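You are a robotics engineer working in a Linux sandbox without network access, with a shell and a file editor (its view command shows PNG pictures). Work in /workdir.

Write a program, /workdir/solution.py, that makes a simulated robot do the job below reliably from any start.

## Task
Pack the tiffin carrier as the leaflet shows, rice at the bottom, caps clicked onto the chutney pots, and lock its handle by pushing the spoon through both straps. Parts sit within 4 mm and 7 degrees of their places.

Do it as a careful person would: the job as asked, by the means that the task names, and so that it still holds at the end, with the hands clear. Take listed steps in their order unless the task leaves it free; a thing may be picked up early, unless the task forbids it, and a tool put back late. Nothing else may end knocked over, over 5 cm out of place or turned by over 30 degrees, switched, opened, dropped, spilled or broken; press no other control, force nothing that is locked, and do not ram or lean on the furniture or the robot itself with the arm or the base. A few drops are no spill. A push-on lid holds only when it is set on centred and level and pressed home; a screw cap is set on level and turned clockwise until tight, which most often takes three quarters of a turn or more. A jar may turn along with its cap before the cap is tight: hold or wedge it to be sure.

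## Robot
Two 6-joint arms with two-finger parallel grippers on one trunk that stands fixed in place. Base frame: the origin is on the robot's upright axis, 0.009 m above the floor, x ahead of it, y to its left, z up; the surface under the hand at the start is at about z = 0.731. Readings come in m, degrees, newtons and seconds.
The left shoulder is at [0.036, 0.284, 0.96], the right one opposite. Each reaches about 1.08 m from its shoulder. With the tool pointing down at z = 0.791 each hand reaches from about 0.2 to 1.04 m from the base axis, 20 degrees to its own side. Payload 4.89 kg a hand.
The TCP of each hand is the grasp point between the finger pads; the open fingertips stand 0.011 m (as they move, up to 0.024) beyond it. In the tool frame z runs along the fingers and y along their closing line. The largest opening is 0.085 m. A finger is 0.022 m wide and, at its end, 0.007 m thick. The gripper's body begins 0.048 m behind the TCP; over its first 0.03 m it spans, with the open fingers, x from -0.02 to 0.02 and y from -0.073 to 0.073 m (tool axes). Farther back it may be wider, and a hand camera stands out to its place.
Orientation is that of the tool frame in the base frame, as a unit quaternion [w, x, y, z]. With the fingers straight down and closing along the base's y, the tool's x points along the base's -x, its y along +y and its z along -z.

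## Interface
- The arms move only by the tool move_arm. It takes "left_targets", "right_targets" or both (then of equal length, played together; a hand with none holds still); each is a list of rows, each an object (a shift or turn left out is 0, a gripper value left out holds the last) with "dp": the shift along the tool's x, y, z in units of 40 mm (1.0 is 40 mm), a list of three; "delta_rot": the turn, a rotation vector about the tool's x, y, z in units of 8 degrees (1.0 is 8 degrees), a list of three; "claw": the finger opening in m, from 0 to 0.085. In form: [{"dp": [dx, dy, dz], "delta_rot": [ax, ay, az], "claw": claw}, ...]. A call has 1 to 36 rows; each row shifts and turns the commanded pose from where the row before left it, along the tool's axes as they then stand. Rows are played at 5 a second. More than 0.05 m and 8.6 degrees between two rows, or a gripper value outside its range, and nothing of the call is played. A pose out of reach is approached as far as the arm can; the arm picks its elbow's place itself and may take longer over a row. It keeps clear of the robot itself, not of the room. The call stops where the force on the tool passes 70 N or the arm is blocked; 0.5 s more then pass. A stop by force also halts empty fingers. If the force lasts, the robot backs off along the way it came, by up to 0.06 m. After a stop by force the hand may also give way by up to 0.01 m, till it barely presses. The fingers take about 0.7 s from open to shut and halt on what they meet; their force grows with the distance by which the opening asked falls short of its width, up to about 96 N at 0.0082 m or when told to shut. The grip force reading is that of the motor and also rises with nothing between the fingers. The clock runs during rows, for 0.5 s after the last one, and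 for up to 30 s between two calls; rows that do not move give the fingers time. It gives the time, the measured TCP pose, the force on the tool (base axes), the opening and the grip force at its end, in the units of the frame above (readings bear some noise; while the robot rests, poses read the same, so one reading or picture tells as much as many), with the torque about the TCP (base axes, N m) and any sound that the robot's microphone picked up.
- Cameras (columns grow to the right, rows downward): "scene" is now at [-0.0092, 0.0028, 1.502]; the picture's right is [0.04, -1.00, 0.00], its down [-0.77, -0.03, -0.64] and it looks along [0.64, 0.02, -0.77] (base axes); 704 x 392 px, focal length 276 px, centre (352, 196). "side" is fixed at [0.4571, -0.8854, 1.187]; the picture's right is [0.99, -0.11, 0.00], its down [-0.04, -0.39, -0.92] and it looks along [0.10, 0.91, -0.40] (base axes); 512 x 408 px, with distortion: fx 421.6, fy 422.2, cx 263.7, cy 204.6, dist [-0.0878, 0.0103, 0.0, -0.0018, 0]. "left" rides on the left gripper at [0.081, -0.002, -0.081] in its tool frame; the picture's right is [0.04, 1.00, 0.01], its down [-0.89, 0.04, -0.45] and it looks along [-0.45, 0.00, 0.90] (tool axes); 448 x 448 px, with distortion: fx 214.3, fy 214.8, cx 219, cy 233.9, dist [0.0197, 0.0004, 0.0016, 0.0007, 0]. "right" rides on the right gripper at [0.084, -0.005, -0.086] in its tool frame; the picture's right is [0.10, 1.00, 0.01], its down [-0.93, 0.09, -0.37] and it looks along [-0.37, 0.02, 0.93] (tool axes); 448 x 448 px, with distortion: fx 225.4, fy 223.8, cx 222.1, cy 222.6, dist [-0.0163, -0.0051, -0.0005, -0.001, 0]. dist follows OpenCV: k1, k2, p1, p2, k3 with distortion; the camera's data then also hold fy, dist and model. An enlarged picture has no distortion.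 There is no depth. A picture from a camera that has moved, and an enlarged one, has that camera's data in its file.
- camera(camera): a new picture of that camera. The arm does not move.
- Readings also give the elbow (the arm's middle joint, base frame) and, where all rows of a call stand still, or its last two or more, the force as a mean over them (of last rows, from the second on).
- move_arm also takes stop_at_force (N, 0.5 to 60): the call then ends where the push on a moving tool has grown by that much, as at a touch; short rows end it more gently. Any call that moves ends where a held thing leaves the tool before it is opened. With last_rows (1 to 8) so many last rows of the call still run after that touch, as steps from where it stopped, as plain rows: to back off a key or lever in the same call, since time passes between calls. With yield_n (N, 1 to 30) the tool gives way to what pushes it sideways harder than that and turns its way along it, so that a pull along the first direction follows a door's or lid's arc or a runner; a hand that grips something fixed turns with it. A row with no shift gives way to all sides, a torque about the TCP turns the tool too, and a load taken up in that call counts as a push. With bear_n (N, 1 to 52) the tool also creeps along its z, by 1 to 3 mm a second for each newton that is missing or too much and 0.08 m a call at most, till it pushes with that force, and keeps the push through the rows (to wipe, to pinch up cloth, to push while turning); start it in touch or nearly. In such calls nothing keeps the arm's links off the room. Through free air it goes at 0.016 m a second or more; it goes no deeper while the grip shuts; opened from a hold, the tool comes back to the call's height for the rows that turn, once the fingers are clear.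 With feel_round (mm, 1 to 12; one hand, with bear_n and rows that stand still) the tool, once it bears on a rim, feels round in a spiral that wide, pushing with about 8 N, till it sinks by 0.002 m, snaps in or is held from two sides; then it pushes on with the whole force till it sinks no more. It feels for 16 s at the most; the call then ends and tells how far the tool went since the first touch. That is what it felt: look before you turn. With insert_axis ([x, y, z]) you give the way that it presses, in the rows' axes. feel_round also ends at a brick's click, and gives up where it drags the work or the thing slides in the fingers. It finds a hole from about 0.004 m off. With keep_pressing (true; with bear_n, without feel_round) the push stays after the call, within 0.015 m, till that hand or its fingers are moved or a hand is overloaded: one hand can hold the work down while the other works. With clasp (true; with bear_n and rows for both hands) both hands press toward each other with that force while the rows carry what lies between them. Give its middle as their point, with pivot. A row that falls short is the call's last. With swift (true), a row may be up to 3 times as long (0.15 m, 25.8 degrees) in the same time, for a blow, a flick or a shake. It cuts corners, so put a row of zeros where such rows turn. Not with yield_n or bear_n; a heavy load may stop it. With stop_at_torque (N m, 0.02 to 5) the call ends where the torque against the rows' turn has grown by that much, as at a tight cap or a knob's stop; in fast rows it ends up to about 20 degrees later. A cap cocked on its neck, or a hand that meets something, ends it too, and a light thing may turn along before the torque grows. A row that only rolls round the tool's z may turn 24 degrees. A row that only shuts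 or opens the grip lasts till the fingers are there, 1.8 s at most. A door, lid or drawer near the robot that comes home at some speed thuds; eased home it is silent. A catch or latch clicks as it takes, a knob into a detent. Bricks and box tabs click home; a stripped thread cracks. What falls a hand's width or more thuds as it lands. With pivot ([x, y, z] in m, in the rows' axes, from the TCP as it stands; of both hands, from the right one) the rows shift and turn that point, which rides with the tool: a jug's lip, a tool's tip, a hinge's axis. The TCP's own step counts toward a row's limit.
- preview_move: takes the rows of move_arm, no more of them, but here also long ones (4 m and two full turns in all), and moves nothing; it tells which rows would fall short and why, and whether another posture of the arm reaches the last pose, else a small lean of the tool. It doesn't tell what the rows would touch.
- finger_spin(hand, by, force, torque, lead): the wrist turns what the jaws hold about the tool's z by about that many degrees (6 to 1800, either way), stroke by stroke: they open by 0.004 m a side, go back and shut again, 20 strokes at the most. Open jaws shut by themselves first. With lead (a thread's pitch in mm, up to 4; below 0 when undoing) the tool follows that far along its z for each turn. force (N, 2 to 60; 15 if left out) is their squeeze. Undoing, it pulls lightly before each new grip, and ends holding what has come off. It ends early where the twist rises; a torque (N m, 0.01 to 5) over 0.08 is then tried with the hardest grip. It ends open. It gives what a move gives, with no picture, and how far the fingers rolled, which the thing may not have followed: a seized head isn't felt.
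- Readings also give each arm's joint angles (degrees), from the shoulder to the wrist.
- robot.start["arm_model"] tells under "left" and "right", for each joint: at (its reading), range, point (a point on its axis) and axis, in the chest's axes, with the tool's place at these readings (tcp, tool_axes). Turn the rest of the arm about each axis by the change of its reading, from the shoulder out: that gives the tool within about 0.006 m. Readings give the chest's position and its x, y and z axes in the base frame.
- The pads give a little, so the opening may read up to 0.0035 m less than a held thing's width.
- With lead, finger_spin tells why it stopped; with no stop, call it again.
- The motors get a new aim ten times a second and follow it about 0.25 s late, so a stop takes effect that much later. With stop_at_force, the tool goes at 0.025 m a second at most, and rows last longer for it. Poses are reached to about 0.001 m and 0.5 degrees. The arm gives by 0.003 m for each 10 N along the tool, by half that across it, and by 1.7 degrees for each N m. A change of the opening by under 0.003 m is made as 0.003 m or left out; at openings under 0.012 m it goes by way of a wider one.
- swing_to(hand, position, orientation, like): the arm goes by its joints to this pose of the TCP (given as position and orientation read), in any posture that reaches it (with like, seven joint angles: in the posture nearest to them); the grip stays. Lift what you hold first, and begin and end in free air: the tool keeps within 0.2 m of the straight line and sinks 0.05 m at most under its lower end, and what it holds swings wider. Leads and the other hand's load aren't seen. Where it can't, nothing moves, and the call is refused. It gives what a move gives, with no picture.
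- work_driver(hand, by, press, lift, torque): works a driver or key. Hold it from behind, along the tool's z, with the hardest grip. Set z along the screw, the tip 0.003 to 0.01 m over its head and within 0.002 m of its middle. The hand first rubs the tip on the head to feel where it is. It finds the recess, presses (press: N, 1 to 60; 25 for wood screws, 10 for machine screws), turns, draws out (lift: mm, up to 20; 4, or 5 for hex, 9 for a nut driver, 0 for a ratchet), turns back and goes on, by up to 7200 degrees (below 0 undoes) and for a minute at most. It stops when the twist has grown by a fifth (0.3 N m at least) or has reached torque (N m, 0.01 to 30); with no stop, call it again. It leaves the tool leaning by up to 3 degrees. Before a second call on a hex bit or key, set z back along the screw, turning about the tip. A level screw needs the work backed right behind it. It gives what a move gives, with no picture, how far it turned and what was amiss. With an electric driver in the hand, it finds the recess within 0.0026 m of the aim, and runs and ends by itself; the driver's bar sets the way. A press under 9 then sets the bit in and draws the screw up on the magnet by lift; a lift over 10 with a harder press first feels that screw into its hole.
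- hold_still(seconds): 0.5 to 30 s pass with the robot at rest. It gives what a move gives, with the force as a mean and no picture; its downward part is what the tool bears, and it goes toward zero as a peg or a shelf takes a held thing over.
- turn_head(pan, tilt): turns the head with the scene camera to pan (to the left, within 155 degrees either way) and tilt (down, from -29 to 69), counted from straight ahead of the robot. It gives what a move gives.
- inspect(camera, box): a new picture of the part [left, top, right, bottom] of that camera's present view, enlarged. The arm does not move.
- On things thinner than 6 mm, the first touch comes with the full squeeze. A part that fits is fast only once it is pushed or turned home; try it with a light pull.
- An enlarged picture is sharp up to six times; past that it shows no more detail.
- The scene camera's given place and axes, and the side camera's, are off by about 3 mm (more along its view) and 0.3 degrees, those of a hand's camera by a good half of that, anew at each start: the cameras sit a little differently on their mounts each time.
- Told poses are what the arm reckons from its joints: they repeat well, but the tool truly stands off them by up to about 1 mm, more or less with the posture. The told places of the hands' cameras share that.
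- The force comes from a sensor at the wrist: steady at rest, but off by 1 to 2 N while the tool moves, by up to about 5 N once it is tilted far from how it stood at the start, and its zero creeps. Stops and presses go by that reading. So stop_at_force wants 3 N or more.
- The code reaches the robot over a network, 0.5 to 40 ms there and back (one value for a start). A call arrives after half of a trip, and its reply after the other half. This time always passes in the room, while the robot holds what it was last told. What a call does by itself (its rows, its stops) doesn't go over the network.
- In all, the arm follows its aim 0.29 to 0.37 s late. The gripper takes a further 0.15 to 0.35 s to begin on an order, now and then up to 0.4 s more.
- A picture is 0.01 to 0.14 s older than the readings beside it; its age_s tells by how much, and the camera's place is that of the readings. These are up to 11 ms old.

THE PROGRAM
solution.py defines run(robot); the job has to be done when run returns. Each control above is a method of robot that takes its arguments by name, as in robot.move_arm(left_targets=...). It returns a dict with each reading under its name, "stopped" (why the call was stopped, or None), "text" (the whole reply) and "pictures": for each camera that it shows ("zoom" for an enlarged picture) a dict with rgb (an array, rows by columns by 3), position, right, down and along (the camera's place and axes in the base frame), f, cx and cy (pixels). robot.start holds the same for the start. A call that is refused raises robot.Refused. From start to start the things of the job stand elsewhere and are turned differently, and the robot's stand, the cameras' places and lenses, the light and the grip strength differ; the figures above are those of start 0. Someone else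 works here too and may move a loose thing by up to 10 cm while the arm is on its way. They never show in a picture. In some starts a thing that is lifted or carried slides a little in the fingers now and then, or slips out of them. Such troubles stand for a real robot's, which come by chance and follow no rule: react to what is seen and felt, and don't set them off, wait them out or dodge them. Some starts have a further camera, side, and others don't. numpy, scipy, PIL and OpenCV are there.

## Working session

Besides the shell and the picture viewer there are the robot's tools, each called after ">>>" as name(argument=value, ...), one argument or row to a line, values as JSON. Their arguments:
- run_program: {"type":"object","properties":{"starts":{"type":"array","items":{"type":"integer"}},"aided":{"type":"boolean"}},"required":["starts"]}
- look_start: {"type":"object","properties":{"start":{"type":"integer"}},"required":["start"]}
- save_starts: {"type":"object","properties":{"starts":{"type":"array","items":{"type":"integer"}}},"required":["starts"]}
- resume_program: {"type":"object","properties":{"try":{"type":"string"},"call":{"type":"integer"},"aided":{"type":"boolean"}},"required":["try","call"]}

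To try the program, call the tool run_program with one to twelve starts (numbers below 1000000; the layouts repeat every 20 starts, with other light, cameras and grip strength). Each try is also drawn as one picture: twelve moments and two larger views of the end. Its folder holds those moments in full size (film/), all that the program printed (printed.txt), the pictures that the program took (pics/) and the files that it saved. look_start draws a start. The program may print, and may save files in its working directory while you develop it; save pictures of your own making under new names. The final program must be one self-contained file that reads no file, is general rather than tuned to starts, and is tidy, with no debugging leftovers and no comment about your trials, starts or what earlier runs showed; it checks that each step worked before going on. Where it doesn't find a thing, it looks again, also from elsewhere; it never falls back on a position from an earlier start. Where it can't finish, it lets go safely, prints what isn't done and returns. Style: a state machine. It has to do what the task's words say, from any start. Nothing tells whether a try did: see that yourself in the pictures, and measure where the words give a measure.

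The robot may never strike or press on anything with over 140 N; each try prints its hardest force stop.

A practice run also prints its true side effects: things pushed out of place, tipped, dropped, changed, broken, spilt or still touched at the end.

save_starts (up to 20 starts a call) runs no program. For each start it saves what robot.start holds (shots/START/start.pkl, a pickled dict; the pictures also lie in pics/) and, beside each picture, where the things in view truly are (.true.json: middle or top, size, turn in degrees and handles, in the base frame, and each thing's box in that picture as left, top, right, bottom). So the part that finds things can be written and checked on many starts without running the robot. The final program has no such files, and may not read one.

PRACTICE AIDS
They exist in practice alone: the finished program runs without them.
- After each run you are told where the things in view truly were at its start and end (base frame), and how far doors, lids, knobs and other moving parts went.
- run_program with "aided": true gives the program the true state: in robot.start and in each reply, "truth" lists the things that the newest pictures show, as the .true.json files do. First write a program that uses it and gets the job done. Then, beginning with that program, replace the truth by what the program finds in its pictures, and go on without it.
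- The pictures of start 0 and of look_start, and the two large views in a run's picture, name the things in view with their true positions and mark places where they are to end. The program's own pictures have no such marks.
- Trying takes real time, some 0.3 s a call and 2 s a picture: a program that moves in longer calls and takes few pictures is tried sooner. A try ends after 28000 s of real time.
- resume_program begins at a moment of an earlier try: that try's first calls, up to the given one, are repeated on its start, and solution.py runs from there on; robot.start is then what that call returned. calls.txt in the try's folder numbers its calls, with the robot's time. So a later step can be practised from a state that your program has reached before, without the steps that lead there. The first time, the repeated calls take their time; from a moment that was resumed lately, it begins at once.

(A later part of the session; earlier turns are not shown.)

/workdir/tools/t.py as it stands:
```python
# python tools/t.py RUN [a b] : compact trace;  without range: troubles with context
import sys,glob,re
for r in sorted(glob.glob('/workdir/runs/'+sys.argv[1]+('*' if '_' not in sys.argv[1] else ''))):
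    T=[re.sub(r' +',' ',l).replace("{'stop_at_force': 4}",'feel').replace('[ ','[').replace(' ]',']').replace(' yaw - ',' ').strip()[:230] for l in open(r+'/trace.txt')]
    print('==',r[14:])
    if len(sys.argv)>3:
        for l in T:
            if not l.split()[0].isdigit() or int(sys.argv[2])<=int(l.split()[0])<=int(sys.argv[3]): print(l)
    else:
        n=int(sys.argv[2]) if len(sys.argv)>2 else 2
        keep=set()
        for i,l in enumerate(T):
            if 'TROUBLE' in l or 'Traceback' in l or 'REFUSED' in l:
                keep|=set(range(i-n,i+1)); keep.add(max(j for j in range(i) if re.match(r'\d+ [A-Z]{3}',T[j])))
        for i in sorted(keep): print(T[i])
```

```bash
cd /workdir && python tools/t.py 072_start252 60
```

```text
== 072_start252
202 l feel [665.8 60.6 844.2] F [-0.2, 0.4, 0.1] w 46.8 g 1.2
203 l claw 49.4 [665.8 60.5 844.2] F [-0.1, 0.5, 0.2] w 49.7 g 0.1
205 CHECK idli 2
209 #39 remeasure quartered tin q 0.65 [643.3 36.6 803.8] d [-0.1 0.4 -0.3] yaw 93.6 tilt 0.0 | err [-0.7 -0.4 -0.7] yaw 0.6 tilt* 0
209 #40 remeasure straps q 0.82 [643.4 37. 756.9] d [0.1 0.9 -0.] yaw 93.0 tilt 0.0
209 #41 check idli q 0.72 [668.5 67.2 808.5] d [0. 1.9 -0.] yaw 48.6 tilt 0.0 | err [-0.5 0.2 -0.5] tilt* 0
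209 LOOK idli 3 left
213 #42 look idli q 0.87 [387.9 393.5 753.2] d [6.4 3. -3.7] yaw 12.0 tilt 32.1 | err [0.1 0.2 0.5] tilt* 34
213 PLAN idli 3
213 cost 2.14 [380.4 388. 778.6] yaw -28 pitch 4.9 roll 18.3 way [0. 0. 45.] cpu 1.6
213 TAKE idli 3 left
216 #43 take idli q 0.98 [387.7 393.4 753.] d [-0.2 -0.1 -0.2] yaw 12.0 tilt 32.1 | err [-0.1 0.1 0.3] tilt* 34
217 l feel [380.2 387.8 809.7] F [-0.8, 0.3, -0.2] w 57.7 g 0.1
218 l feel [380.1 387.8 778.7] F [-1.0, 0.5, 0.2] w 57.7 g 0.1
219 l claw 49.5 [380.1 387.8 778.6] F [-0.8, 0.5, 0.1] w 49.7 g 0.0
220 l claw 46.3 [380.1 387.8 778.6] F [-0.9, 0.5, -0.1] w 46.8 g 0.5
221 l [380.1 387.8 778.6] F [-0.9, 0.4, 0.0] w 46.8 g 0.2
222 l [380.1 387.8 778.6] F [-1.0, 0.6, 0.1] w 46.8 g 0.9
223 l claw 49.3 [380.1 387.8 778.7] F [-0.7, 0.7, 0.3] w 49.7 g 0.0
224 l claw 46.1 [380.1 387.8 778.6] F [-1.0, 0.8, 0.1] w 46.8 g 0.9
225 l [380.1 387.8 778.6] F [-1.1, 0.5, 0.1] w 46.8 g 0.5
226 l [380.1 387.8 778.6] F [-0.7, 0.4, 0.0] w 46.8 g 0.6
227 l {'stop_at_force': 5} [380.2 387.6 822.8] F [-0.6, 0.3, -0.5] w 46.8 g 0.5
228 #44 measure_load idli q 0.99 [384.9 394.8 796.] d [-2.9 1.6 -1.2] yaw 11.8 tilt 32.1 | err [0.1 -0.6 0.3] tilt* 29
229 AIM idli 3
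234 #45 measure_load idli q 0.98 [659.4 -55.8 961.2] d [0.2 -0.2 -0.] yaw 3.4 tilt 12.1 | err [-0.3 -0.3 0.9] tilt* 10
234 #46 remeasure quartered tin q 0.63 [643.2 36.3 804.1] d [-0.1 -0.4 0.3] yaw 93.6 tilt 0.0 | err [-0.8 -0.7 -0.4] yaw 0.6 tilt* 0
234 #47 remeasure straps q 0.82 [643.3 36.7 756.9] d [-0.1 -0.2 0.] yaw 93.1 tilt 0.0
234 cost 0.94 [620.1 57.3 844.9] yaw -41 pitch 19.9 roll 0.0 way [6.8 -5.9 51.3] cpu 0.6
234 PLACE idli 3
236 l feel [628. 52.2 896.] F [-0.6, 0.5, -0.4] w 46.8 g 1.0
237 l feel [626.9 51.2 896.1] F [-0.6, 0.8, -0.1] w 46.8 g 0.7
238 #48 measure_load idli q 0.98 [621.7 55. 868.7] d [-0.3 -0.1 -0.] yaw 3.5 tilt 12.0 | err [0. -0.5 0.4] tilt* 10
241 l feel [620.6 56.7 844.6] F [0.0, 0.2, -1.1] w 46.8 g 0.6
242 l claw 49.4 [620.6 56.7 844.7] F [0.1, 0.3, -0.3] w 49.9 g 0.1
244 CHECK idli 3
248 #49 remeasure quartered tin q 0.70 [643.2 36.5 804.] d [-0.1 0.2 -0.1] yaw 93.6 tilt 0.0 | err [-0.8 -0.5 -0.5] yaw -0.4 tilt* 0
248 #50 remeasure straps q 0.78 [643.8 37. 756.9] d [0.6 0.3 0.] yaw 92.6 tilt 0.0
248 #51 check idli q 0.78 [615. 59.7 808.7] d [0.2 -2.2 0.] yaw 138.6 tilt 0.0 | err [-1. -0.3 -0.3] tilt* 0
248 LOOK idli 4 left
252 #52 look idli q 0.93 [600.8 441.6 747.8] d [-0.2 0.7 -0.4] yaw -7.7 tilt 13.4 | err [-0.3 -0.8 0.5] tilt* 18
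252 PLAN idli 4
252 cost 1.89 [600.8 444.8 772.6] yaw -83 pitch -1.4 roll -0.8 way [0. 0. 45.] cpu 3.5
252 TAKE idli 4 left
255 #53 take idli q 0.88 [601. 441.4 748.2] d [0.1 -0.2 0.4] yaw -7.7 tilt 13.4 | err [-0.2 -1. 0.9] tilt* 18
256 l feel [600.9 444.2 804.7] F [-0.3, 0.6, -0.3] w 58.0 g 0.0
257 l feel [601.1 444.1 773.2] F [0.1, 1.0, -0.1] w 58.0 g 0.1
258 l claw 49.5 [601.1 444. 773.1] F [0.1, 0.9, -0.3] w 49.9 g 0.0
259 l claw 46.3 [601.1 444. 773.1] F [-0.1, 0.7, 0.0] w 47.3 g 0.3
260 l [601.1 444. 773.1] F [0.3, 0.5, -0.4] w 47.3 g 0.7
261 l [601.1 444. 773.1] F [-0.3, 0.4, -0.5] w 47.3 g 0.4
262 l claw 49.3 [601.1 444. 773.1] F [0.1, 0.6, -0.1] w 49.9 g 0.0
263 l claw 46.1 [601.1 444. 773.2] F [0.3, 0.4, 0.0] w 46.3 g 2.3
264 l {'stop_at_force': 5} [600.8 443.7 817.] F [0.0, 0.6, -0.3] w 46.3 g 2.3
265 #54 measure_load idli q 0.73 [599.6 448.5 790.7] d [-1.2 7.3 -1.3] yaw -7.9 tilt 13.4 | err [-0.6 0. 2.4] tilt* 0
266 AIM idli 4
266 SET_ASIDE idli 4
270 l feel [487. -166.1 803.1] F [-0.2, 0.2, 0.4] w 46.3 g 2.5
271 l feel [487. -166. 784.1] F [0.2, 0.9, 1.5] w 46.3 g 2.3
272 l claw 49.4 [487. -165.9 783.3] F [-0.1, 0.6, 0.3] w 49.7 g 0.1
273 !! TROUBLE it was set aside for a better grip
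400 AIM pot 2
405 #89 measure_load pot q 0.78 [713.1 -13.4 969.8] d [-0.4 0.1 -0.2] yaw 64.0 tilt 0.0 | err [-0.9 -0.4 1.8] tilt* 0
405 #90 remeasure green tin q 0.83 [643.4 37. 849.3] d [-0.3 -0.1 -0.1] yaw 93.8 tilt 0.0 | err [0.4 -0. 0.8] yaw -0.2 tilt* 0
405 #91 remeasure straps q 0.80 [643.5 36.5 756.9] d [-0.2 -0.4 0.] yaw 93.2 tilt 0.0
405 cost 0.19 [611.3 34.6 890.6] yaw 4 pitch 0.4 roll 0.0 way [0. 0. 52.1] cpu 0.3
405 PLACE pot 2
407 r feel [608.8 34.9 940.8] F [-0.1, 0.7, 0.2] w 44.7 g 16.1
408 r feel [611.2 34.4 942.5] F [0.1, 0.5, -0.2] w 44.7 g 15.9
409 #92 measure_load pot q 0.75 [610.7 33.9 906.] d [0.1 -0.5 0.1] yaw 63.4 tilt 0.2 | err [-0.3 -0.1 1.] tilt* 0
412 r feel [612.2 34.5 891.3] F [-0.1, -0.2, 1.2] w 44.7 g 16.3 TOUCH
413 r claw 48.3 [611.7 34.4 891.2] F [0.6, 0.4, 0.4] w 48.1 g 0.0
415 CHECK pot 2
419 #93 remeasure green tin q 0.81 [644. 36.9 849.2] d [0.6 -0. -0.1] yaw 93.9 tilt 0.0 | err [-0. -0.1 0.7] yaw -0.1 tilt* 0
419 #94 remeasure straps q 0.88 [643.8 36.8 756.9] d [0.2 0.3 0.] yaw 93.1 tilt 0.0
419 #95 check pot q 0.93 [611.5 33.9 853.9] d [0.3 -0.7 0.1] yaw 93.9 tilt 0.0 | err [0.5 -0.1 0.9] tilt* 0
419 LOOK cap 1 right
423 #96 look cap q 0.76 [823. -208.3 745.6] d [15.5 -3.4 -11.3] yaw 0.0 tilt 0.0 | err [0. -0.3 1.6] tilt* 0
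423 PLAN cap 1
423 cost 0.65 [823. -208.3 769.2] yaw -75 pitch -0.0 roll 0.0 way [0. 0. 45.] cpu 0.4
423 TAKE cap 1 right
426 #97 take cap q 0.97 [823.1 -207.9 745.5] d [0.1 0.5 -0.1] yaw 0.0 tilt 0.0 | err [0.1 0.1 1.5] tilt* 0
427 r feel [823.3 -208.6 800.7] F [0.1, 0.3, 2.0] w 61.1 g 0.0
428 r feel [823.5 -208.3 769.2] F [-0.3, -0.4, 0.7] w 61.1 g 0.1
429 r claw 52.2 [823.5 -208.2 769.2] F [0.4, -0.5, 0.5] w 52.0 g 0.1
430 r claw 48.4 [823.4 -208.2 769.3] F [0.1, -0.2, 1.0] w 50.7 g 15.3
431 r {'stop_at_force': 5} [823.2 -208.2 814.2] F [1.1, 0.2, 0.8] w 50.7 g 16.3
432 #98 measure_load cap q 1.00 [822.4 -207.5 790.2] d [-0.6 0.3 -0.2] yaw 0.1 tilt 0.3 | err [0.4 0.5 1.2] tilt* 0
433 AIM cap 1
438 #99 measure_load cap q 0.92 [747.5 -12.8 965.6] d [-0.2 0.1 -0.1] yaw 79.1 tilt 0.3 | err [-0.5 -0.8 1.6] tilt* 0
438 #100 remeasure pot q 0.93 [677.4 38.4 854.2] d [-0.1 -0.1 0.3] yaw 93.9 tilt 0.0 | err [0.4 -0.6 1.2] tilt* 0
438 cost 0.62 [678.4 38.8 901.4] yaw 4 pitch -0.0 roll 0.0 way [0. 0. 31.3] cpu 0.3
438 PLACE cap 1
440 r feel [676.4 38.4 930.7] F [-0.2, 0.5, 0.7] w 50.7 g 15.9
441 r feel [678.6 38.6 932.7] F [0.3, 0.4, 1.4] w 50.7 g 16.4
442 #101 measure_load cap q 0.99 [677.7 38. 908.7] d [0.1 -0. 0.1] yaw 79.2 tilt 0.4 | err [-0.4 -0.9 1.7] tilt* 0
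444 r feel [678.9 38.6 901.1] F [1.1, 0.4, 1.3] w 50.7 g 16.2 TOUCH
445 r claw 54.4 [678.9 38.6 901.1] F [1.2, 0.4, 0.5] w 54.9 g 0.1
447 CHECK cap 1
451 #102 remeasure green tin q 0.81 [643.8 36.9 849.] d [-0.2 -0.1 -0.2] yaw 93.8 tilt 0.0 | err [-0.2 -0.1 0.5] yaw -0.2 tilt* 0
451 #103 remeasure straps q 0.89 [643.5 36.8 756.9] d [-0.2 -0. 0.] yaw 93.2 tilt 0.0
451 #104 check cap q 0.82 [678.5 38.3 877.2] d [1.3 0. 0.1] yaw 93.8 tilt 0.0 | err [0.5 -0.7 1.2] tilt* 0
451 PRESS cap 1
454 r {'stop_at_force': 3} [678.1 38.4 912.6] F [0.0, -0.1, 2.2] w 0.0 g 41.9 TOUCH
455 r {'bear_n': 20} [678.8 39. 910.7] F [-2.2, -2.0, 20.7] w 0.0 g 44.0 ['heard: snap']
462 #105 remeasure green tin q 0.81 [644.3 37.1 849.3] d [0.5 0.3 0.4] yaw 93.7 tilt 0.0 | err [0.3 0.1 0.8] yaw -0.3 tilt* 0
462 #106 remeasure straps q 0.88 [643.8 36.9 756.9] d [0.3 0.1 0.] yaw 93.3 tilt 0.0
462 LOOK cap 2 right
466 #107 look cap q 0.95 [539.7 -294.4 757.1] d [-0.4 -0. 0.4] yaw 0.0 tilt 0.0 | err [0.7 -0.4 1.1] tilt* 0
466 PLAN cap 2
466 cost 0.60 [539.7 -294.4 780.7] yaw -30 pitch -0.0 roll 0.0 way [0. 0. 45.] cpu 0.4
466 TAKE cap 2 right
469 #108 take cap q 0.98 [539.5 -293.8 757.] d [-0.2 0.6 -0.1] yaw 0.0 tilt 0.0 | err [0.5 0.2 1.] tilt* 0
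470 r feel [539.9 -292.8 811.4] F [-0.2, 0.4, 1.1] w 61.1 g 0.0
471 r feel [539.8 -293.3 779.9] F [-0.6, -0.2, 0.1] w 61.1 g 0.0
472 r claw 52.2 [539.8 -293.3 779.9] F [-0.8, 0.0, -0.4] w 52.0 g 0.0
473 r claw 48.4 [539.8 -293.3 780.] F [-0.9, 0.0, -0.2] w 50.7 g 15.7
474 r {'stop_at_force': 5} [539.7 -294. 825.4] F [0.9, 0.4, -0.1] w 50.7 g 15.1
475 #109 measure_load cap q 0.99 [539.3 -293.7 802.1] d [-0.4 0.1 -0.2] yaw 0.2 tilt 0.4 | err [0.3 0.2 1.1] tilt* 0
476 AIM cap 2
477 r [574.4 -202.9 983.1] F [0.1, 0.0, 0.2] w 48.4 g 0.1 stopped in row 4 (right hand): the held thing left the tool; the commanded pose is now the measured one ['heard: thud']
477 !! TROUBLE it slipped
600 LOOK lid right
604 #144 look lid q 0.85 [664.9 -184.2 757.4] d [0.4 0.1 0.3] yaw 0.0 tilt 0.0 | err [0.9 -0.2 1.4] tilt* 0
604 PLAN lid
604 cost 0.22 [664.9 -184.2 790.3] yaw 105 pitch -0.0 roll 0.0 way [0. 0. 45.] cpu 0.1
604 TAKE lid right
607 #145 take lid q 0.89 [665.1 -184.9 757.] d [0.2 -0.7 -0.3] yaw 0.0 tilt 0.0 | err [1.1 -0.9 1.] tilt* 0
608 r feel [664.9 -185. 822.2] F [0.0, 0.9, 1.3] w 59.3 g 0.2
609 r feel [664.9 -184.6 790.6] F [0.0, 0.7, 0.6] w 59.3 g 0.0
610 r claw 50.6 [664.9 -184.6 790.6] F [-0.5, 0.8, 0.4] w 50.4 g 0.0
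611 r claw 43.3 [664.9 -184.6 790.8] F [-0.4, 0.8, 0.4] w 49.7 g 32.7
612 r {'stop_at_force': 5} [664.9 -184.7 835.8] F [-0.4, 0.1, -0.9] w 49.7 g 31.9
613 #146 measure_load lid q 0.88 [664.5 -184.4 802.1] d [-0.3 0.7 0.1] yaw 0.2 tilt 0.2 | err [0.5 -0.4 1.1] tilt* 0
614 AIM lid
614 cost 0.12 [645.1 36.8 928.3] yaw 124 pitch 0.1 roll 0.4 way [-0.3 -0.2 50.2] cpu 0.0
614 PLACE lid
616 r feel [644.6 36.8 978.9] F [-0.4, 1.2, 0.5] w 49.7 g 33.1
617 r feel [644.6 36.8 978.9] F [-0.4, 1.3, 0.7] w 49.7 g 33.3
618 #147 measure_load lid q 0.91 [643.9 36.9 945.1] d [-0.1 0. -0.1] yaw 18.7 tilt 0.2 | err [1. -1.2 1.1] tilt* 0
621 r feel [645.3 36.6 928.7] F [-0.3, -0.5, 0.5] w 49.7 g 32.9 TOUCH
622 r claw 59.3 [645.3 36.6 928.7] F [0.1, -0.2, -0.2] w 60.1 g 0.0
624 CHECK lid
628 #148 check lid q 0.76 [645. 36.9 894.8] d [0.3 0.1 0.2] yaw 93.6 tilt 0.0 | err [1. -0.1 0.8] tilt* 0
628 LOOK handle right
632 #149 look handle q 0.81 [528.6 24.5 756.9] d [0.3 0.2 0.6] yaw 104.9 tilt 0.0 | err [0.6 -0.5 1.4] yaw -0.1 tilt* 0
632 #150 look spoon q 0.94 [448.8 26.4 767.4] d [-6.2 -0.6 10.5] yaw -94.4 tilt 0.0 | err [0.8 -0.6 1.4] yaw -0.4 tilt* 0
632 PLAN handle
632 cost 0.38 [523.2 44.8 817.6] yaw 105 pitch 45.0 roll 0.0 way [0. 0. 45.] cpu 0.3
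632 TAKE handle right
635 #151 take handle q 0.88 [528. 24.4 757.5] d [-0.6 -0. 0.6] yaw 104.8 tilt 0.0 | err [-0. -0.6 2.] yaw -0.2 tilt* 0
636 r feel [522.2 44.8 849.3] F [0.0, 1.2, 3.3] w 28.1 g 0.1
637 r feel [522.6 44.9 818.] F [0.1, 1.3, 2.2] w 28.1 g 0.1
638 r claw 18.8 [522.6 44.8 817.8] F [-0.3, 0.7, 2.3] w 18.7 g 0.0
639 r claw 8.5 [522.6 44.8 817.9] F [-0.3, 1.0, 2.7] w 17.7 g 45.2
640 r {'stop_at_force': 5} [523.6 44.6 862.7] F [-0.6, 0.9, 0.5] w 17.7 g 45.3
641 #152 measure_load handle q 0.91 [528.8 24.1 802.2] d [-0.3 -0.3 -0.] yaw 104.9 tilt 0.1 | err [0.8 0.1 1.7] yaw -0.1 tilt* 0
642 AIM handle
647 #153 measure_load handle q 0.91 [581.1 -21.5 963.3] d [-0.7 -0.5 0.] yaw -86.4 tilt 0.5 | err [0.2 -0.3 1.8] yaw -0.4 tilt* 0
647 #154 remeasure straps q 0.76 [643.9 36.9 756.9] d [-0.5 0.3 -0.] yaw 93.2 tilt 0.0
647 cost 0.12 [645.1 16.1 973.7] yaw -87 pitch 45.3 roll 0.3 way [0. 0. 31.6] cpu 0.4
647 PLACE handle
649 r feel [644.2 16. 1005.9] F [1.1, -0.5, -1.0] w 17.7 g 45.3
650 r feel [645.3 16. 1004.6] F [1.0, -0.4, -1.3] w 17.7 g 45.0
651 #155 measure_load handle q 0.85 [644.2 36.4 944.2] d [0.2 -0.3 0.] yaw -86.6 tilt 0.2 | err [0.2 -0.5 1.7] yaw 0.4 tilt* 0
653 r feel [645.6 16.7 974.3] F [0.4, -0.3, 1.5] w 17.7 g 45.5 TOUCH
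654 r claw 27.5 [645.6 16.6 974.3] F [0.3, -0.5, 0.4] w 27.3 g 0.1
656 CHECK handle
660 #156 check handle q 0.70 [644.4 37.4 913.3] d [0.6 0.4 0.1] yaw 93.3 tilt 0.0 | err [0.4 0.4 0.8] yaw 0.3 tilt* 0
660 LOOK spoon right
664 #157 look spoon q 0.85 [448.4 26.6 767.] d [-0.3 0.2 -0.4] yaw -94.4 tilt 0.0 | err [0.4 -0.4 1.] yaw -0.4 tilt* 0
664 PLAN spoon
664 cost 0.25 [441.4 -65.2 783.5] yaw -94 pitch 52.0 roll 0.0 way [0. 0. 45.] cpu 0.2
664 TAKE spoon right
667 #158 take spoon q 0.89 [448.3 26.2 766.9] d [-0.1 -0.4 -0.1] yaw -94.5 tilt 0.0 | err [0.3 -0.8 0.9] yaw -0.5 tilt* 0
668 r feel [441.7 -66. 814.7] F [0.3, -0.4, 0.3] w 39.3 g 0.1
669 r feel [441.4 -65.9 783.4] F [1.2, -0.3, -0.2] w 39.3 g 0.1
670 r claw 31.1 [441.4 -65.9 783.4] F [1.3, 0.2, -0.1] w 31.2 g 0.1
671 r claw 0.8 [441.4 -66. 783.5] F [1.3, -0.3, 0.1] w 28.9 g 54.1
672 r {'stop_at_force': 5} [441.4 -66.3 827.9] F [1.3, 0.2, -1.6] w 28.9 g 54.2
673 #159 measure_load spoon q 0.86 [448.4 26.6 811.1] d [-0.2 0.7 -0.2] yaw -94.2 tilt 0.2 | err [0.4 -0.4 0.1] yaw -0.2 tilt* 0
674 r [440.8 -65.9 1037.1] F [0.7, 0.0, -1.1] w 0.0 g 37.7 stopped in row 10 (right hand): the held thing left the tool; the commanded pose is now the measured one ['heard: thud']
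674 !! TROUBLE it slipped
674 RECOVER spoon
675 #160 measure_load spoon q 0.18 [448. 27. 1020.1] d [0.3 -0. -0.2] yaw -94.5 tilt 0.3 | err [47.1 55. 268.1] yaw 44.5 tilt* 18
676 r [440.8 -65.8 1036.9] F [0.9, -0.3, -1.4] w 0.0 g 38.4 ['heard: thud, thud']
677 r claw 39.8 [440.8 -65.8 1036.9] F [0.5, -0.3, -1.5] w 40.0 g 0.0
678 LOOK spoon right
682 #161 look spoon q 0.13 [442.8 9.8 759.2] d [-5. -17.3 2.3] yaw -100.1 tilt 0.0 | err [178.8 133.8 728.2] yaw 79.9 tilt* 164
682 !! TROUBLE it isn't where it was last seen
682 RECOVER spoon
682 SEARCH spoon
719 !! TROUBLE it is nowhere to be seen
719 parts 0
719 RECOVER spoon
719 SEARCH spoon
754 !! TROUBLE it is nowhere to be seen
754 parts 0
754 RECOVER spoon
754 SEARCH spoon
789 !! TROUBLE it is nowhere to be seen
789 parts 0
789 RECOVER spoon
789 SEARCH spoon
824 !! TROUBLE it is nowhere to be seen
824 parts 0
824 RECOVER spoon
824 SEARCH spoon
859 !! TROUBLE it is nowhere to be seen
859 parts 0
859 RECOVER spoon
859 SEARCH spoon
895 !! TROUBLE it is nowhere to be seen
895 parts 0
895 RECOVER spoon
895 SEARCH spoon
930 !! TROUBLE it is nowhere to be seen
930 parts 0
930 RECOVER spoon
930 SEARCH spoon
965 !! TROUBLE it is nowhere to be seen
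965 parts 0
965 RECOVER spoon
965 SEARCH spoon
1000 !! TROUBLE it is nowhere to be seen
1000 parts 0
1000 RECOVER spoon
1000 SEARCH spoon
1035 !! TROUBLE it is nowhere to be seen
```

```bash
cd /workdir && cat src/i_job.py | head -360
```

```text
# ----------------------------------------------------------------------------------------------------- the job

class State(Enum):
    SURVEY = auto()
    CALIBRATE = auto()
    CHOOSE = auto()
    SEARCH = auto()
    LOOK = auto()
    PLAN = auto()
    TAKE = auto()
    HAND_OVER = auto()
    AIM = auto()
    PLACE = auto()
    THREAD = auto()
    SET_ASIDE = auto()
    NUDGE = auto()
    PRESS = auto()
    CHECK = auto()
    RECOVER = auto()
    FINISH = auto()


class Grip(Enum):
    GOOD = auto()
    POOR = "it has shifted in the fingers"
    LOST = "it slipped out of the fingers"


SURFACE_GUESS = 740.0
TROUBLES_A_STEP = 12
DODGES = np.r_[circle(0, 0, 1), circle(1.5, 0, 4), circle(2.8, 0, 8)]   # where to try next when a part catches
SPOON_LEGS = (138, 3.5), (24, 20), (0, 3.5)     # how far the spoon has yet to go after each push, and its speed
CALIBRATION_VIEWS = [((0, 0, 1), 270, 0), ((-0.5, 0, 1), 290, 0), ((0, -0.5, 1), 300, -90), ((0.35, 0, 1), 290, -45),
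                     ((0, 0.5, 1), 300, 0), ((-0.2, 0, 1), 280, 90), ((0, 0, 1), 430, 45)]


class Packer:
    """The state machine. Each state is the method of its name, which returns the next state or raises Trouble."""

    def __init__(self, robot):
        self.robot = robot
        self.head = Camera(robot, "scene")
        self.arms = [Arm(robot, "left"), Arm(robot, "right")]
        self.arms[1].other, self.arms[0].other = self.arms
        self.bench = None
        self.packed = {}        # the parts in place, by the name of their step
        self.troubles = 0       # in the present step,
        self.searches = 0       # and the searches made in it
        self.part = None        # the part at work,
        self.seat = None        # where it is going,
        self.visit = None       # how the hand gets to it or to its seat,
        self.held = None        # and its pose in the tool frame while it is gripped
        self.way_out = []       # the poses that lead the hand back to the safe height

    def run(self, state=State.SURVEY):
        while state:
            try:
                state = getattr(self, state.name.lower())()
            except (Trouble, self.robot.Refused) as trouble:
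                print(f"{self.step.name if self.step else 'end'}: {trouble}")
                self.troubles += 1
                if state is State.FINISH:
                    break
                state = State.RECOVER if self.troubles < TROUBLES_A_STEP else State.FINISH
        undone = [step.name for step in STEPS if step.name not in self.packed]
        print("Not done: " + ", ".join(undone) if undone else "The tiffin carrier is packed and locked.")

    # ---- states

    def survey(self):
        """Finds the frame, the leaflet and the loose parts roughly, from afar."""
        for arm in self.arms:
            arm.move(arm.parking)
        for eye, y in product([self.head] + self.arms, (0, 250, -250)):
            sights = [(eye.view(middle, 180), middle, (170, 200)) for middle in lattice((520, 800), y, SURFACE_GUESS)]
            frame = best_of(find for sight, scale in product(sights, span(0.9, 1.16, 0.02))
                            for find in recognise(FRAME, *sight, scale))
            if frame:
                break
        else:
            raise Trouble("the frame is nowhere to be seen")
        self.bench = bench = Bench(frame.pose, frame.scale)
        behind = bench.board @ (0, -170, 0)
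        leaflet = best_of(recognise(LEAFLET, self.head.view(behind, 230), behind, (100, 170), 1.0))
        bench.parts.append(Part(LEAFLET, leaflet.pose if leaflet else Pose(behind), loose=False))
        self.move_in()
        bench.notice(self.head_sights())
        return State.CALIBRATE

    def calibrate(self):
        """Learns how each hand's camera sits, and the size of the parts, from views round a tin."""
        bench, rounds, frame_views = self.bench, [], []
        for arm in self.arms:
            self.use(arm)
            tins = [part for part in bench.loose() if part.kind in TINS]
            if not tins:
                raise Trouble("no tin is to be seen")
            tin = min(tins, key=lambda part: apart(part.pose.p, arm.shoulder))
            views = [self.views(self.middle(tin), 95, [direction], distance, yaw)[0]
                     for direction, distance, yaw in CALIBRATION_VIEWS]
            found = measure_size(views, tin.pose, bench.scale)
            if found.quality < 0.5:
                raise Trouble(f"the views of the {arm.name} camera don't agree")
            bench.anchor(Pose((*bench.board.p[:2], found.pose.p[2]), bench.board.axes), found.scale)
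            rounds.append((arm, views, found))
        sizes, weights = zip(*((found.scale, (1.02 - found.quality) ** -2) for _, _, found in rounds))
        bench.anchor(bench.board, np.average(sizes, weights=weights))
        for arm, views, found in reversed(rounds):
            arm.camera.correction = arm.camera.correction @ fit_mount(views, found.pose, bench.scale).correction
            self.use(arm)
            frame_views += self.stereo(Part(FRAME, bench.board.raised(60)), 130)
        found = measure(FRAME, frame_views, bench.board, bench.scale, 30)
        if found.quality < 0.4:
            raise Trouble("the frame isn't where it seemed to be")
        bench.anchor(found.pose, bench.scale)
        self.move_in()
        self.packed["frame"] = bench.frame
        return State.CHOOSE

    def choose(self):
        if not self.step:
            return State.FINISH
        parts = self.bench.loose(self.step.kind)
        if not parts:
            return State.SEARCH
        self.part = min(parts, key=lambda part: (not self.bench.in_carrier(part.pose.p), part.tries))
        self.part.tries += 1
        return State.LOOK

    def search(self):
        """Looks for a missing part from afar, then from close by: all over the bench, and on top of other parts."""
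        bench, kind, rigour = self.bench, self.step.kind, max(1 - 0.05 * self.searches, 0.8)
        self.travel(self.arm.parking)
        bench.notice(self.head_sights())
        strays = []
        for sight in self.sweep(bench.board @ lattice((400, 150, -150, -400), (-150, 30, 210), 0), (140, 170)):
            bench.notice([sight])
            strays += bench.strays(kind, sight, rigour)
        tops = [part.pose.p + 10 * UP for part in bench.loose() if part.kind in TIERS and kind is not IDLI]
        for sight in self.sweep([np.r_[bench.board.p[:2], self.true_seat().p[2] + 5], *tops], (70, 90)):
            strays += bench.strays(kind, sight, rigour, on_top=True)
        self.searches += 1
        if not bench.loose(kind):
            if not strays:
                raise Trouble("it is nowhere to be seen")
            bench.parts.append(max(strays, key=itemgetter(0))[1])
        return State.CHOOSE

    def look(self):
        """Measures the part and its neighbours."""
        bench, part = self.bench, self.part
        self.use(self.arms[bool(bench.aside(part.pose.p) < 0) or part.kind is SPOON])
        if part.kind.small and bench.in_carrier(part.pose.p):
            self.look_into_carrier()
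        views = self.stereo(part, part.kind.radius / 2 + 100)
        bench.notice([(view, np.r_[part.pose.p[:2], bench.board.p[2]], (120, 120)) for view in views])
        if part not in bench.parts:
            close_by = (other for other in bench.loose(part.kind.proper) if apart(other.pose.p, part.pose.p) < 80)
            self.part = part = next(close_by, part)
        for other in bench.neighbours(part):
            if bench.in_carrier(other.pose.p):
                guess = other.pose.levelled().raised(self.true_seat().p[2] - other.pose.p[2])
                found = measure(other.kind.on_any_ground, views, guess, bench.scale, seated=True)
            else:
                found = measure(other.kind, views, other.pose, bench.scale)
            likely = other is part or abs(found.pose.p[2] - other.pose.p[2]) < 16
            likely = likely and bench.vacant(found.pose.p, other) and not mistaken(other.kind, views, found)
            if found.quality > 0.45 and likely:
                other.pose = found.pose
            elif other is part:
                bench.parts.remove(part)
        if part not in bench.parts:
            raise Trouble("it isn't where it was last seen")
        part.kind = as_it_lies(part.kind, views, part.pose, bench)
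        return self.accept() if self.sits_right() and not part.kind.lie else State.PLAN

    def plan(self):
        """Chooses hand and grip. Where the part is hemmed in, a neighbour is set aside first."""
        part = self.part
        if part.kind is IDLI and part.pose.tilt < 7 and np.linalg.norm(part.pose.p - self.true_seat().p) < 8:
            return State.NUDGE
        for part.kind in FALLEN_POTS if part.kind in FALLEN_POTS else [part.kind]:
            if self.find_grip(part, to_seat=part.kind not in TIPPED.values()):
                return State.TAKE
        for other in self.bench.neighbours(part):
            if other is not part and other.kind in (IDLI, POT, CAP, LADDU, HANDLE) and self.find_grip(other):
                return State.TAKE
        raise Trouble("no hand can get at it")

    def take(self):
        arm, part, hold, scale = self.arm, self.part, HOLDS[self.part.kind], self.bench.scale
        grip = part.pose.inverse() @ self.visit.goal
        part.grasps += (self.visit.goal,)
        opening = hold.width * scale + OPEN_TO_TAKE
        for helper, offset in self.visit.helpers.items():
            arm.join(helper, offset, self.visit.top, opening)
        self.approach(self.visit, opening)
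        view = arm.view(self.middle(part), part.kind.radius * scale + 15)
        found = fit(part.kind, [view], part.pose, scale, (1, 1, 1, 0, 0, 0.5 * bool(part.kind.period)))
        if found.quality < 0.4:
            raise Trouble("it has moved")
        part.pose = found.pose
        if part.kind is SPOON:
            self.bench.rests = self.bench.rests or part.pose
        goal = part.pose @ grip
        arm.settle(goal.moved(0.7 * LIFT))
        if arm.feel(goal.raised(-hold.dip), 4, speed=12, near=3 + hold.dip) > 3 + hold.dip:
            raise Trouble("the fingers met something")
        self.close_on(arm, hold)
        error = arm.pose.inverse() @ goal
        self.held = turn(y=error.rotation[1]).moved(error.p * (1, 0, 1)) @ grip.inverse()
        if part.kind is SPOON and part.pose.p[2] > self.bench.board.p[2] + TIN_HEIGHT:
            self.way_out = [pose.moved(part.pose.axes[:, 0] * SPOON_STROKE * scale) for pose in (goal, self.way_out[1])]
        if arm.feel(self.way_out[0], 9 if part.kind in TINS else 5, speed=25):
            self.let_go(OPEN_TO_TAKE)
            self.way_out = [aloft(arm, self.bench, arm.goal)]
            raise Trouble("it doesn't come free")
        self.way_out.pop(0)
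        self.measure_load()
        self.withdraw()
        if part.kind.lie:
            return State.HAND_OVER
        return State.AIM if self.bench.in_carrier(self.seat.p) else State.SET_ASIDE

    def hand_over(self):
        """Passes a part that was picked up as it had fallen to the other hand, which takes it the right way up."""
        giver, taker, part, scale = self.arm, self.arm.other, self.part, self.bench.scale
        visit, hold = plan_hand_over(giver, self.bench, part, self.held.inverse()), HOLDS[part.kind.proper]
        if not visit:
            return State.SET_ASIDE
        grip = self.held.inverse() @ visit.helpers[taker]
        ways = {giver: way_to_meeting(giver, visit.goal), taker: way_to_meeting(taker, visit.goal @ self.held @ grip)}
        giver.move(ways[giver][0], speed=100)
        self.way_out = ways[giver][::-1]
        giver.move(*ways[giver], visit.goal, speed=100, rest=2)
        self.measure_load()
        taker.move(ways[taker][0], opening=hold.width * scale + OPEN_TO_TAKE)
        try:
            goal = giver.pose @ self.held @ grip
            taker.move(*ways[taker], rest=2)
            taker.settle(goal @ shift(z=-35))
            if taker.feel(goal, 4, speed=12, near=3) > 3:
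                raise Trouble("the other hand's fingers met something")
            self.close_on(taker, hold)
            held = taker.pose.inverse() @ giver.pose @ self.held @ part.kind.lie.scaled(scale)
            self.let_go(5)
            self.arm, self.held, part.kind, self.way_out = taker, held, part.kind.proper, ways[taker][::-1]
        finally:
            idle = self.arm.other
            idle.move(*ways[idle][::-1], speed=60)
            idle.travel(idle.parking)
        self.withdraw()
        self.measure_load()
        return State.AIM

    def aim(self):
        """Measures the seat and plans the way into it.

        A lid that fell on the carrier's edge would roll away, so at first it goes straight to its seat as last seen.
        """
        if self.find_way_in() and (self.part.kind is not LID or self.troubles > 3):
            self.measure_seat()
            self.find_way_in()
        if not self.visit:
            return State.SET_ASIDE
        return State.THREAD if self.part.kind is SPOON else State.PLACE

    def place(self):
        arm, hold = self.arm, HOLDS[self.part.kind]
        self.approach(self.visit)
        arm.settle(self.visit.hover)
        self.land(self.visit, hold)
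        self.part.pose = self.visit.rest.levelled()
        self.let_go(hold.play)
        self.withdraw()
        return State.CHECK

    def thread(self):
        """Pushes the spoon through one strap after the other, lined up before each with the head's camera."""
        self.approach(self.visit)
        misses = 0
        for stop, speed in SPOON_LEGS:
            while not self.push_spoon(stop, speed, DODGES[misses % len(DODGES)] / 2.7):
                misses += 1
                if misses == 2 * len(DODGES):
                    raise Trouble("it doesn't go through the straps")
        self.part.pose = self.seat
        self.let_go(HOLDS[SPOON].play)
        self.withdraw()
        return State.CHECK

    def set_aside(self):
        self.put_down()
        raise Trouble("it was set aside for a better grip")

    def check(self):
        """Looks whether the part sits where the leaflet has it."""
        part, scale = self.part, self.bench.scale
        views = self.look_into_carrier() if part.kind.small else self.close_ups(part)
        if part.kind is SPOON:
            self.remeasure(self.packed["handle"], views)
        found = measure(part.kind.on_any_ground, views, self.true_seat(), scale, 12, twist=6, seated=True)
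        if found.quality < 0.4 or mistaken(part.kind, views, found):
            raise Trouble("it isn't to be seen in its place")
        part.pose = found.pose
        if not self.sits_right():
            raise Trouble("it doesn't sit right")
        return self.accept()

    def nudge(self):
        """Brings the open fingers down round an idli that has bounced off its seat, and pushes it back with one pad."""
        part, seat = self.part, self.true_seat()
        arm, visit = self.hand_for(partial(plan_nudge, seat=seat))
        self.approach(visit, HOLDS[IDLI].width * self.bench.scale + 2 * NUDGE_PLAY)
        arm.settle(visit.hover)
        if arm.feel(visit.goal, 3, speed=7, near=1) > 1:
            raise Trouble("the fingers met something")
        push = visit.goal.axes[:, 1] * (visit.goal.axes[:, 1] @ (seat.p - part.pose.p))
        slack = NUDGE_PLAY + 1.7    # the pad meets the idli above its widest
        arm.feel(visit.goal.moved(push + slack * unit(push)), 3, speed=5)
        arm.move(visit.goal.moved(push), speed=10)
        self.way_out[0] = visit.hover.moved(push)
        self.withdraw()
        return State.CHECK

    def press(self):
        """Presses a cap with the fingertips, harder and harder, until it clicks."""
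        arm, visit = self.hand_for(plan_press)
        self.approach(visit, 0)
        arm.feel(visit.goal.raised(-4), 3, speed=7, near=8)
        for force in (20, 35, 52):
            if not self.clicked:
                arm.play([{}] * 10, bear_n=force)
        arm.catch_up()
        if not self.clicked:
            raise Trouble("it didn't click")
        self.tick_off()
        self.withdraw()
        self.look_into_carrier()
        return State.CHOOSE

    def recover(self):
        """Brings the hand back to the safe height, and goes on with the part or looks for it anew."""
        grip = self.get_clear()
        if not self.packed:
            return State.SURVEY
        if not self.held:
            return State.CHOOSE
        if grip is Grip.GOOD and self.troubles % 3:
            return State.HAND_OVER if self.part.kind.lie else State.AIM
        return State.SET_ASIDE

    def finish(self):
        """Sets down what is still held, and takes the hand away."""
        self.get_clear()
        if self.held:
            self.put_down()
```

```bash
cd /workdir && cat src/i_job.py | tail -n +361
```

```text
        self.travel(self.arm.parking)

    # ---- what is being done

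    @property
    def step(self):
        """The next step. A part that already lies in the carrier goes to the nearest of its kind's free seats."""
        undone, part = [step for step in STEPS if step.name not in self.packed], self.part
        if undone and part and part.loose and part.kind is undone[0].kind and self.bench.in_carrier(part.pose.p):
            return min((step for step in undone if step.kind is part.kind),
                       key=lambda step: apart(self.true_seat(step).p, part.pose.p))
        return undone[0] if undone else None

    @property
    def load(self):
        return self.held @ (self.bench.scale * self.part.kind.solid)

    def middle(self, part):
        return part.pose @ (UP * part.kind.level * self.bench.scale)

    def true_seat(self, step=None):
        """A step's seat, drawn a little towards the frame's axis so that the tiers' small offsets don't add up."""
        step = step or self.step
        base = self.packed[step.base]
        return base.pose.levelled().moved(-np.clip(base.off_axis / 2, -1, 1)) @ step.seat.scaled(self.bench.scale)

    @property
    def clicked(self):
        return any(arm.clicked for arm in self.arms)

    def sits_right(self):
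        """Whether the part lies in its seat. A near miss counts only after some tries at putting it right."""
        kind, strict = self.part.kind, self.troubles < 4
        if kind is CAP and self.clicked and self.bench.in_carrier(self.part.pose.p):
            return True
        error, offset = self.true_seat().inverse() @ self.part.pose, 4
        if kind is IDLI:    # it has play in its quarter, and can be nudged only sideways
            offset = 2.6 if strict and abs(error.p[1]) > 1.6 else 5
        lean = 7 if kind.small else 1 if kind in TIERS and strict else 2
        return np.linalg.norm(error.p) < offset and error.tilt < lean

    def accept(self):
        return State.PRESS if self.part.kind is CAP else self.tick_off()

    def find_grip(self, part, to_seat=False):
        """Puts a hand, or both for a tin, to work on a part. What no grip gets to its seat goes to a free spot."""
        bench = self.bench
        pairs = [self.arms, self.arms[::-1]] if part.kind in TINS else []
        singles = [(arm, None) for arm in self.arms if arm.side * bench.aside(part.pose.p) > -200]
        for seat, teams in product([self.true_seat()] * to_seat + bench.free_spots(part), (pairs, singles)):
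            visits = {arm: visit for arm, helper in teams if (visit := plan_take(arm, bench, part, seat, helper))}
            if visits:
                self.use(min(visits, key=lambda arm: visits[arm].cost + 0.15 * (arm is not self.arm)))
                self.part, self.seat, self.visit = part, seat, visits[self.arm]
                return True
        return False

    def find_way_in(self):
        self.seat = self.true_seat()
        self.visit = plan_release(self.arm, self.bench, self.part, self.seat, self.held.inverse())
        return self.visit

    def tick_off(self):
        self.part.loose = False
        self.packed[self.step.name] = self.part
        self.troubles = self.searches = 0
        for arm in self.arms:
            arm.clicked = False
        return State.CHOOSE

    # ---- seeing

    def head_sights(self):
        middles = self.bench.board @ lattice((370, 0, -370), (-130, 170), 0)
        return [(self.head.view(middle, 180), middle, (170, 210)) for middle in middles]

    def sweep(self, places, extent):
        """Sights of one place after the other while the part that is due is missing; each search from elsewhere."""
        direction = UP + 0.35 * bool(self.searches) * turn(z=40 + 140 * self.searches).axes[:, 0]
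        for place in places:
            if not self.bench.loose(self.step.kind):
                self.use(self.arms[bool(self.bench.aside(place) < 0)])
                yield self.views(place, extent[1] + 30, [direction], 400)[0], place, extent

    def views(self, point, radius, directions, distance=300, yaw=None):
        views = []
        for pose in vantages(self.arm, self.bench, point, directions, distance, yaw):
            self.travel(pose, rest=2)
            views.append(self.arm.view(point, radius))
        return views

    def stereo(self, part, radius, spread=0.28):
        """Two views from above, past the carrier's sides; after each trouble from somewhat elsewhere."""
        point, board = self.middle(part), self.bench.board
        outward = board.axes[:, 0] if self.bench.in_carrier(point) else point - board.p
        outward = part.pose.axes[:, 0] if part.kind.proper is SPOON else outward
        change = (0, 25, -25)[self.troubles % 3]
        across = turn(z=change) @ (spread * unit(np.cross(UP, outward)))
        return self.views(point, radius, [UP + across, UP - across], 260, self.arm.yaw(self.arm.goal) + 2 * change)

    def close_ups(self, part):
        spread = 0.2 if part.kind in TINS else 0.28     # a tin's wall would hide what lies in it
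        return self.stereo(part, part.kind.radius * self.bench.scale + 15, spread)

    def look_into_carrier(self):
        """Views of the top tin, which is measured anew in them."""
        tin = [part for part in self.packed.values() if part.kind in TINS][-1]
        views = self.close_ups(tin)
        self.remeasure(tin, views)
        return views

    def remeasure(self, part, views):
        """Brings a part of the carrier, and what lies in it, up to date: the stack shifts a little as it grows."""
        scale, frame = self.bench.scale, self.bench.frame
        kind = SEATED_HANDLE if part.kind is HANDLE else part.kind.on_any_ground
        guesses = [part.pose]
        if kind is not STRAPS:
            guesses.append(triangulate(kind, views, part.pose, scale, 12, height_known=True))
        slack = 3, 3, {FRAME: 0, STRAPS: 0, SEATED_HANDLE: 0.2}.get(kind, 3), 0, 0, 1.5 * bool(kind.period)
        found = refit(kind, views, guesses, scale, slack)
        if found.quality < 0.3:
            raise Trouble(f"the {part.kind.name} isn't to be seen in its place")
        for content in self.bench.contents(part):
            content.pose = found.pose @ part.pose.inverse() @ content.pose
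        part.pose = found.pose
        if kind in TINS:
            centred = Pose((*part.pose.p[:2], frame.pose.p[2]), part.pose.axes)
            found = refit(STRAPS, views, [frame.pose, centred], scale, (2, 1, 0, 0, 0, 1))
        if kind in (*TINS, STRAPS) and found.quality > 0.5:
            frame.pose = found.pose
            part.off_axis = (part.off_axis + (part.pose.p - frame.pose.p) * (1, 1, 0)) / 2

    def measure_seat(self):
        """Measures seat and load with the hand turned as it will be there, so that the camera's errors cancel."""
        arm, bench, base = self.arm, self.bench, self.packed[self.step.base]
        base = Part(STRAPS, base.pose) if self.part.kind is HANDLE else base
        tool = Pose(axes=self.visit.goal.axes)
        ahead, views = np.arcsin(tool.axes[2, 0]) / (5 if self.part.kind is SPOON else 2) + 0.05, []
        for side in (0.25, -0.25):
            back = tool @ unit(np.array([np.sin(ahead), side, -np.cos(ahead)]))
            pose = tool.moved(self.middle(base) + 200 * back) @ Pose(-arm.camera.mount.p)
            pose = pose.moved(back * (aloft(arm, bench, pose, self.load).p[2] - pose.p[2]) / back[2])
            self.travel(arm.drawn_in(aloft(arm, bench, pose, self.load)), rest=2)
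            views.append(arm.view(self.middle(base), 125 if base.kind is FRAME else base.kind.radius * 1.2 + 20))
        self.measure_load()
        before = base.pose
        self.remeasure(base, views)
        if self.part.kind is SPOON:     # these views run along the handle and tell little about it lengthwise
            base.pose = base.pose @ shift(x=(base.pose.inverse() @ before).p[0])

    def judge_grip(self):
        """Sees how the part sits in the fingers, if it still does. The grip on soft food is too light to go by."""
        arm, kind, scale = self.arm, self.part.kind, self.bench.scale
        view = arm.view(arm.pose @ self.held @ (UP * kind.level * scale), 1.3 * kind.radius * scale + 5)
        found = measure_held(kind, view, arm.pose, self.held, scale, len(arm.team))
        if found.quality > 0.58:
            self.held = arm.pose.inverse() @ found.pose
        if not (found.quality > 0.45 and HOLDS[kind].soft or arm.pinches()):
            return Grip.LOST
        return Grip.GOOD if found.quality > 0.3 and arm.spans(HOLDS[kind].width * scale) else Grip.POOR

    def measure_spoon(self):
        """Sees how the spoon lies against the handle; returns how far it has yet to go."""
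        arm, scale = self.arm, self.bench.scale
        if not arm.pinches():
            raise Trouble(Grip.LOST.value)
        view = self.head.view(self.seat @ (70, 0, 0), 115)
        found = sight_spoon(view, self.packed["handle"].pose, arm.pose @ self.held, scale)
        held = arm.pose.inverse() @ found.pose
        if found.quality > 0.45 and np.linalg.norm(held @ (BOWL_AT * scale, 0, 0) - PADS.p) < 20:
            self.held = held
        return (self.seat.inverse() @ arm.pose @ self.held).p[0] / scale

    def measure_load(self):
        if (grip := self.judge_grip()) is not Grip.GOOD:
            raise Trouble(grip.value)

    # ---- moving

    def move_in(self):
        """Tells the arms where the bench is, and parks them beside the carrier."""
        board = self.bench.board
        for arm in self.arms:
            beside, arm.neighbour = board @ lattice((330 * arm.side, -330 * arm.side), board.p[0] - 420, 440)
            arm.board, arm.parking = board, down().moved(beside)
            arm.move(arm.parking)

    def use(self, arm):
        if arm is not self.arm:
            self.travel(self.arm.parking)
            self.arm = arm

    def hand_for(self, planner):
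        """Puts to work the first hand for which a planner finds a way to the part; gives the hand and that way."""
        for arm in self.arm, self.arm.other:
            if visit := planner(arm, self.bench, self.part):
                self.use(arm)
                return arm, visit
        raise Trouble("no hand can get at it")

    def travel(self, pose, **options):
        self.arm.travel(pose, 140 if self.held else 200, **options)

    def approach(self, visit, opening=None):
        self.travel(visit.top, opening=opening)
        self.way_out = [visit.top]
        if not self.held:
            self.arm.move(visit.hover, speed=100, rest=2)
        elif self.arm.feel(visit.hover, 4, speed=25):
            raise Trouble("it met something on its way down")
        self.way_out = [visit.hover, visit.top]

    def withdraw(self):
        while self.way_out:
            self.arm.move(self.way_out[0], speed=50 if len(self.way_out) > 1 else 120)
            self.way_out.pop(0)
        if not self.held:
            self.arm.part_ways()

    def close_on(self, arm, hold):
        """Closes in two goes, as fast fingers dent.

        Jaws that are sent a millimetre past their first touch press hard, so soft food is felt for in small steps.
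        """
        width = hold.width * self.bench.scale
        for tighter in 0.2 * self.part.slips + 0.25 * np.arange(12 if hold.soft else 1):
            opening = width - hold.squeeze - tighter
            if width > 12:
                arm.claw(max(opening + 3.2, width + 1.3 - tighter))
            arm.claw(opening)
            if arm.pinches(0.62) and arm.spans(width):
                if arm.squeeze < 10 and not hold.soft:
                    arm.claw(opening - 3.2)
                return
        arm.claw(width + OPEN_TO_TAKE)
        raise Trouble("the fingers didn't get hold of it")

    def let_go(self, play):
        """Opens no wider than need be, so that the pads guide what drops."""
        self.held = None
        for wider in (0, 3):
            self.arm.claw(HOLDS[self.part.kind].width * self.bench.scale + play + wider)
            if self.arm.squeeze < 1.2:
                break

    def land(self, visit, hold):
        """Feels the way into the seat, making up for what the part slides in the fingers.

        Where the part catches on an edge, it tries again a little to the side.
        """
        arm, back = self.arm, unit(visit.way)
        across = unit(np.cross(back, (1, 0, 0)))
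        dodges = DODGES @ [across, np.cross(back, across), back]
        aim, load, misses = visit.goal, self.load, 0
        for _ in dodges:
            self.measure_load()
            if np.linalg.norm(self.load - load, axis=1).max() > 2:
                aim, load, misses = visit.rest @ self.held.inverse(), self.load, 0
                if np.linalg.norm((aim.inverse() @ visit.goal).rotation) > 4:
                    raise Trouble("it has turned in the fingers")
            goal = aim.moved(dodges[misses])
            arm.move(goal.moved(back * (back @ (arm.goal.p - goal.p))), speed=20)
            short = arm.feel(goal.moved(-hold.beyond * back), 4, speed=7, near=hold.near + hold.beyond) - hold.beyond
            if hold.beyond and not arm.touched:
                raise Trouble("it finds nothing to rest on")
            if short < hold.near + min(misses, 5) * (self.part.kind in TINS):   # a tin that sags touches down early
                return
            arm.move(goal.moved((short + 3) * back), speed=20, rest=2)
            misses += 1
        raise Trouble("it doesn't go into its place")

    def push_spoon(self, stop, speed, dodge):
        """Lines the spoon up and pushes it on; tells whether it got there. Where it meets something, it backs off."""
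        arm, scale = self.arm, self.bench.scale
        neck, back, to_go = shift(x=58 * scale), scale * self.seat.axes[:, 0], self.measure_spoon()
        aim = self.seat @ neck @ turn(y=dodge[1], z=dodge[0]) @ neck.inverse() @ self.held.inverse()
        arm.settle(aim.moved(to_go * back))
        self.way_out[0] = aim.moved(SPOON_STROKE * back)
        if arm.try_move(aim.moved(stop * back), speed=speed, stop_at_force=3):
            return True
        arm.move(arm.goal.moved(5 * back), speed=20, rest=2)
        return False

    def put_down(self):
        """Sets the part on a free spot, feeling all the way down, as it may hang lower than it should."""
        arm, bench, part = self.arm, self.bench, self.part
        visit = plan_put_down(arm, bench, part, self.held)
        self.travel(visit.top)
        self.way_out = [visit.top]
        if not arm.feel(visit.goal.raised(20), 4, speed=25):
            arm.feel(visit.goal.raised(-HOLDS[part.kind].beyond), 4, speed=7, near=12)
        part.pose = visit.rest.levelled()
        self.let_go(HOLDS[part.kind].play)
        self.withdraw()

    def get_clear(self):
        """Withdraws the hand, and tells how it holds the part, if it held it."""
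        grip = self.held and self.judge_grip()
        if grip is Grip.LOST:
            fallen = (self.arm.pose @ self.held).levelled()
            level = self.true_seat() if self.bench.in_carrier(fallen.p) else self.bench.board
            self.part.pose = fallen.raised(level.p[2] - fallen.p[2])
            self.part.slips += 1
            self.let_go(HOLDS[self.part.kind].play)
        self.withdraw()
        return grip


def run(robot):
    Packer(robot).run()
```

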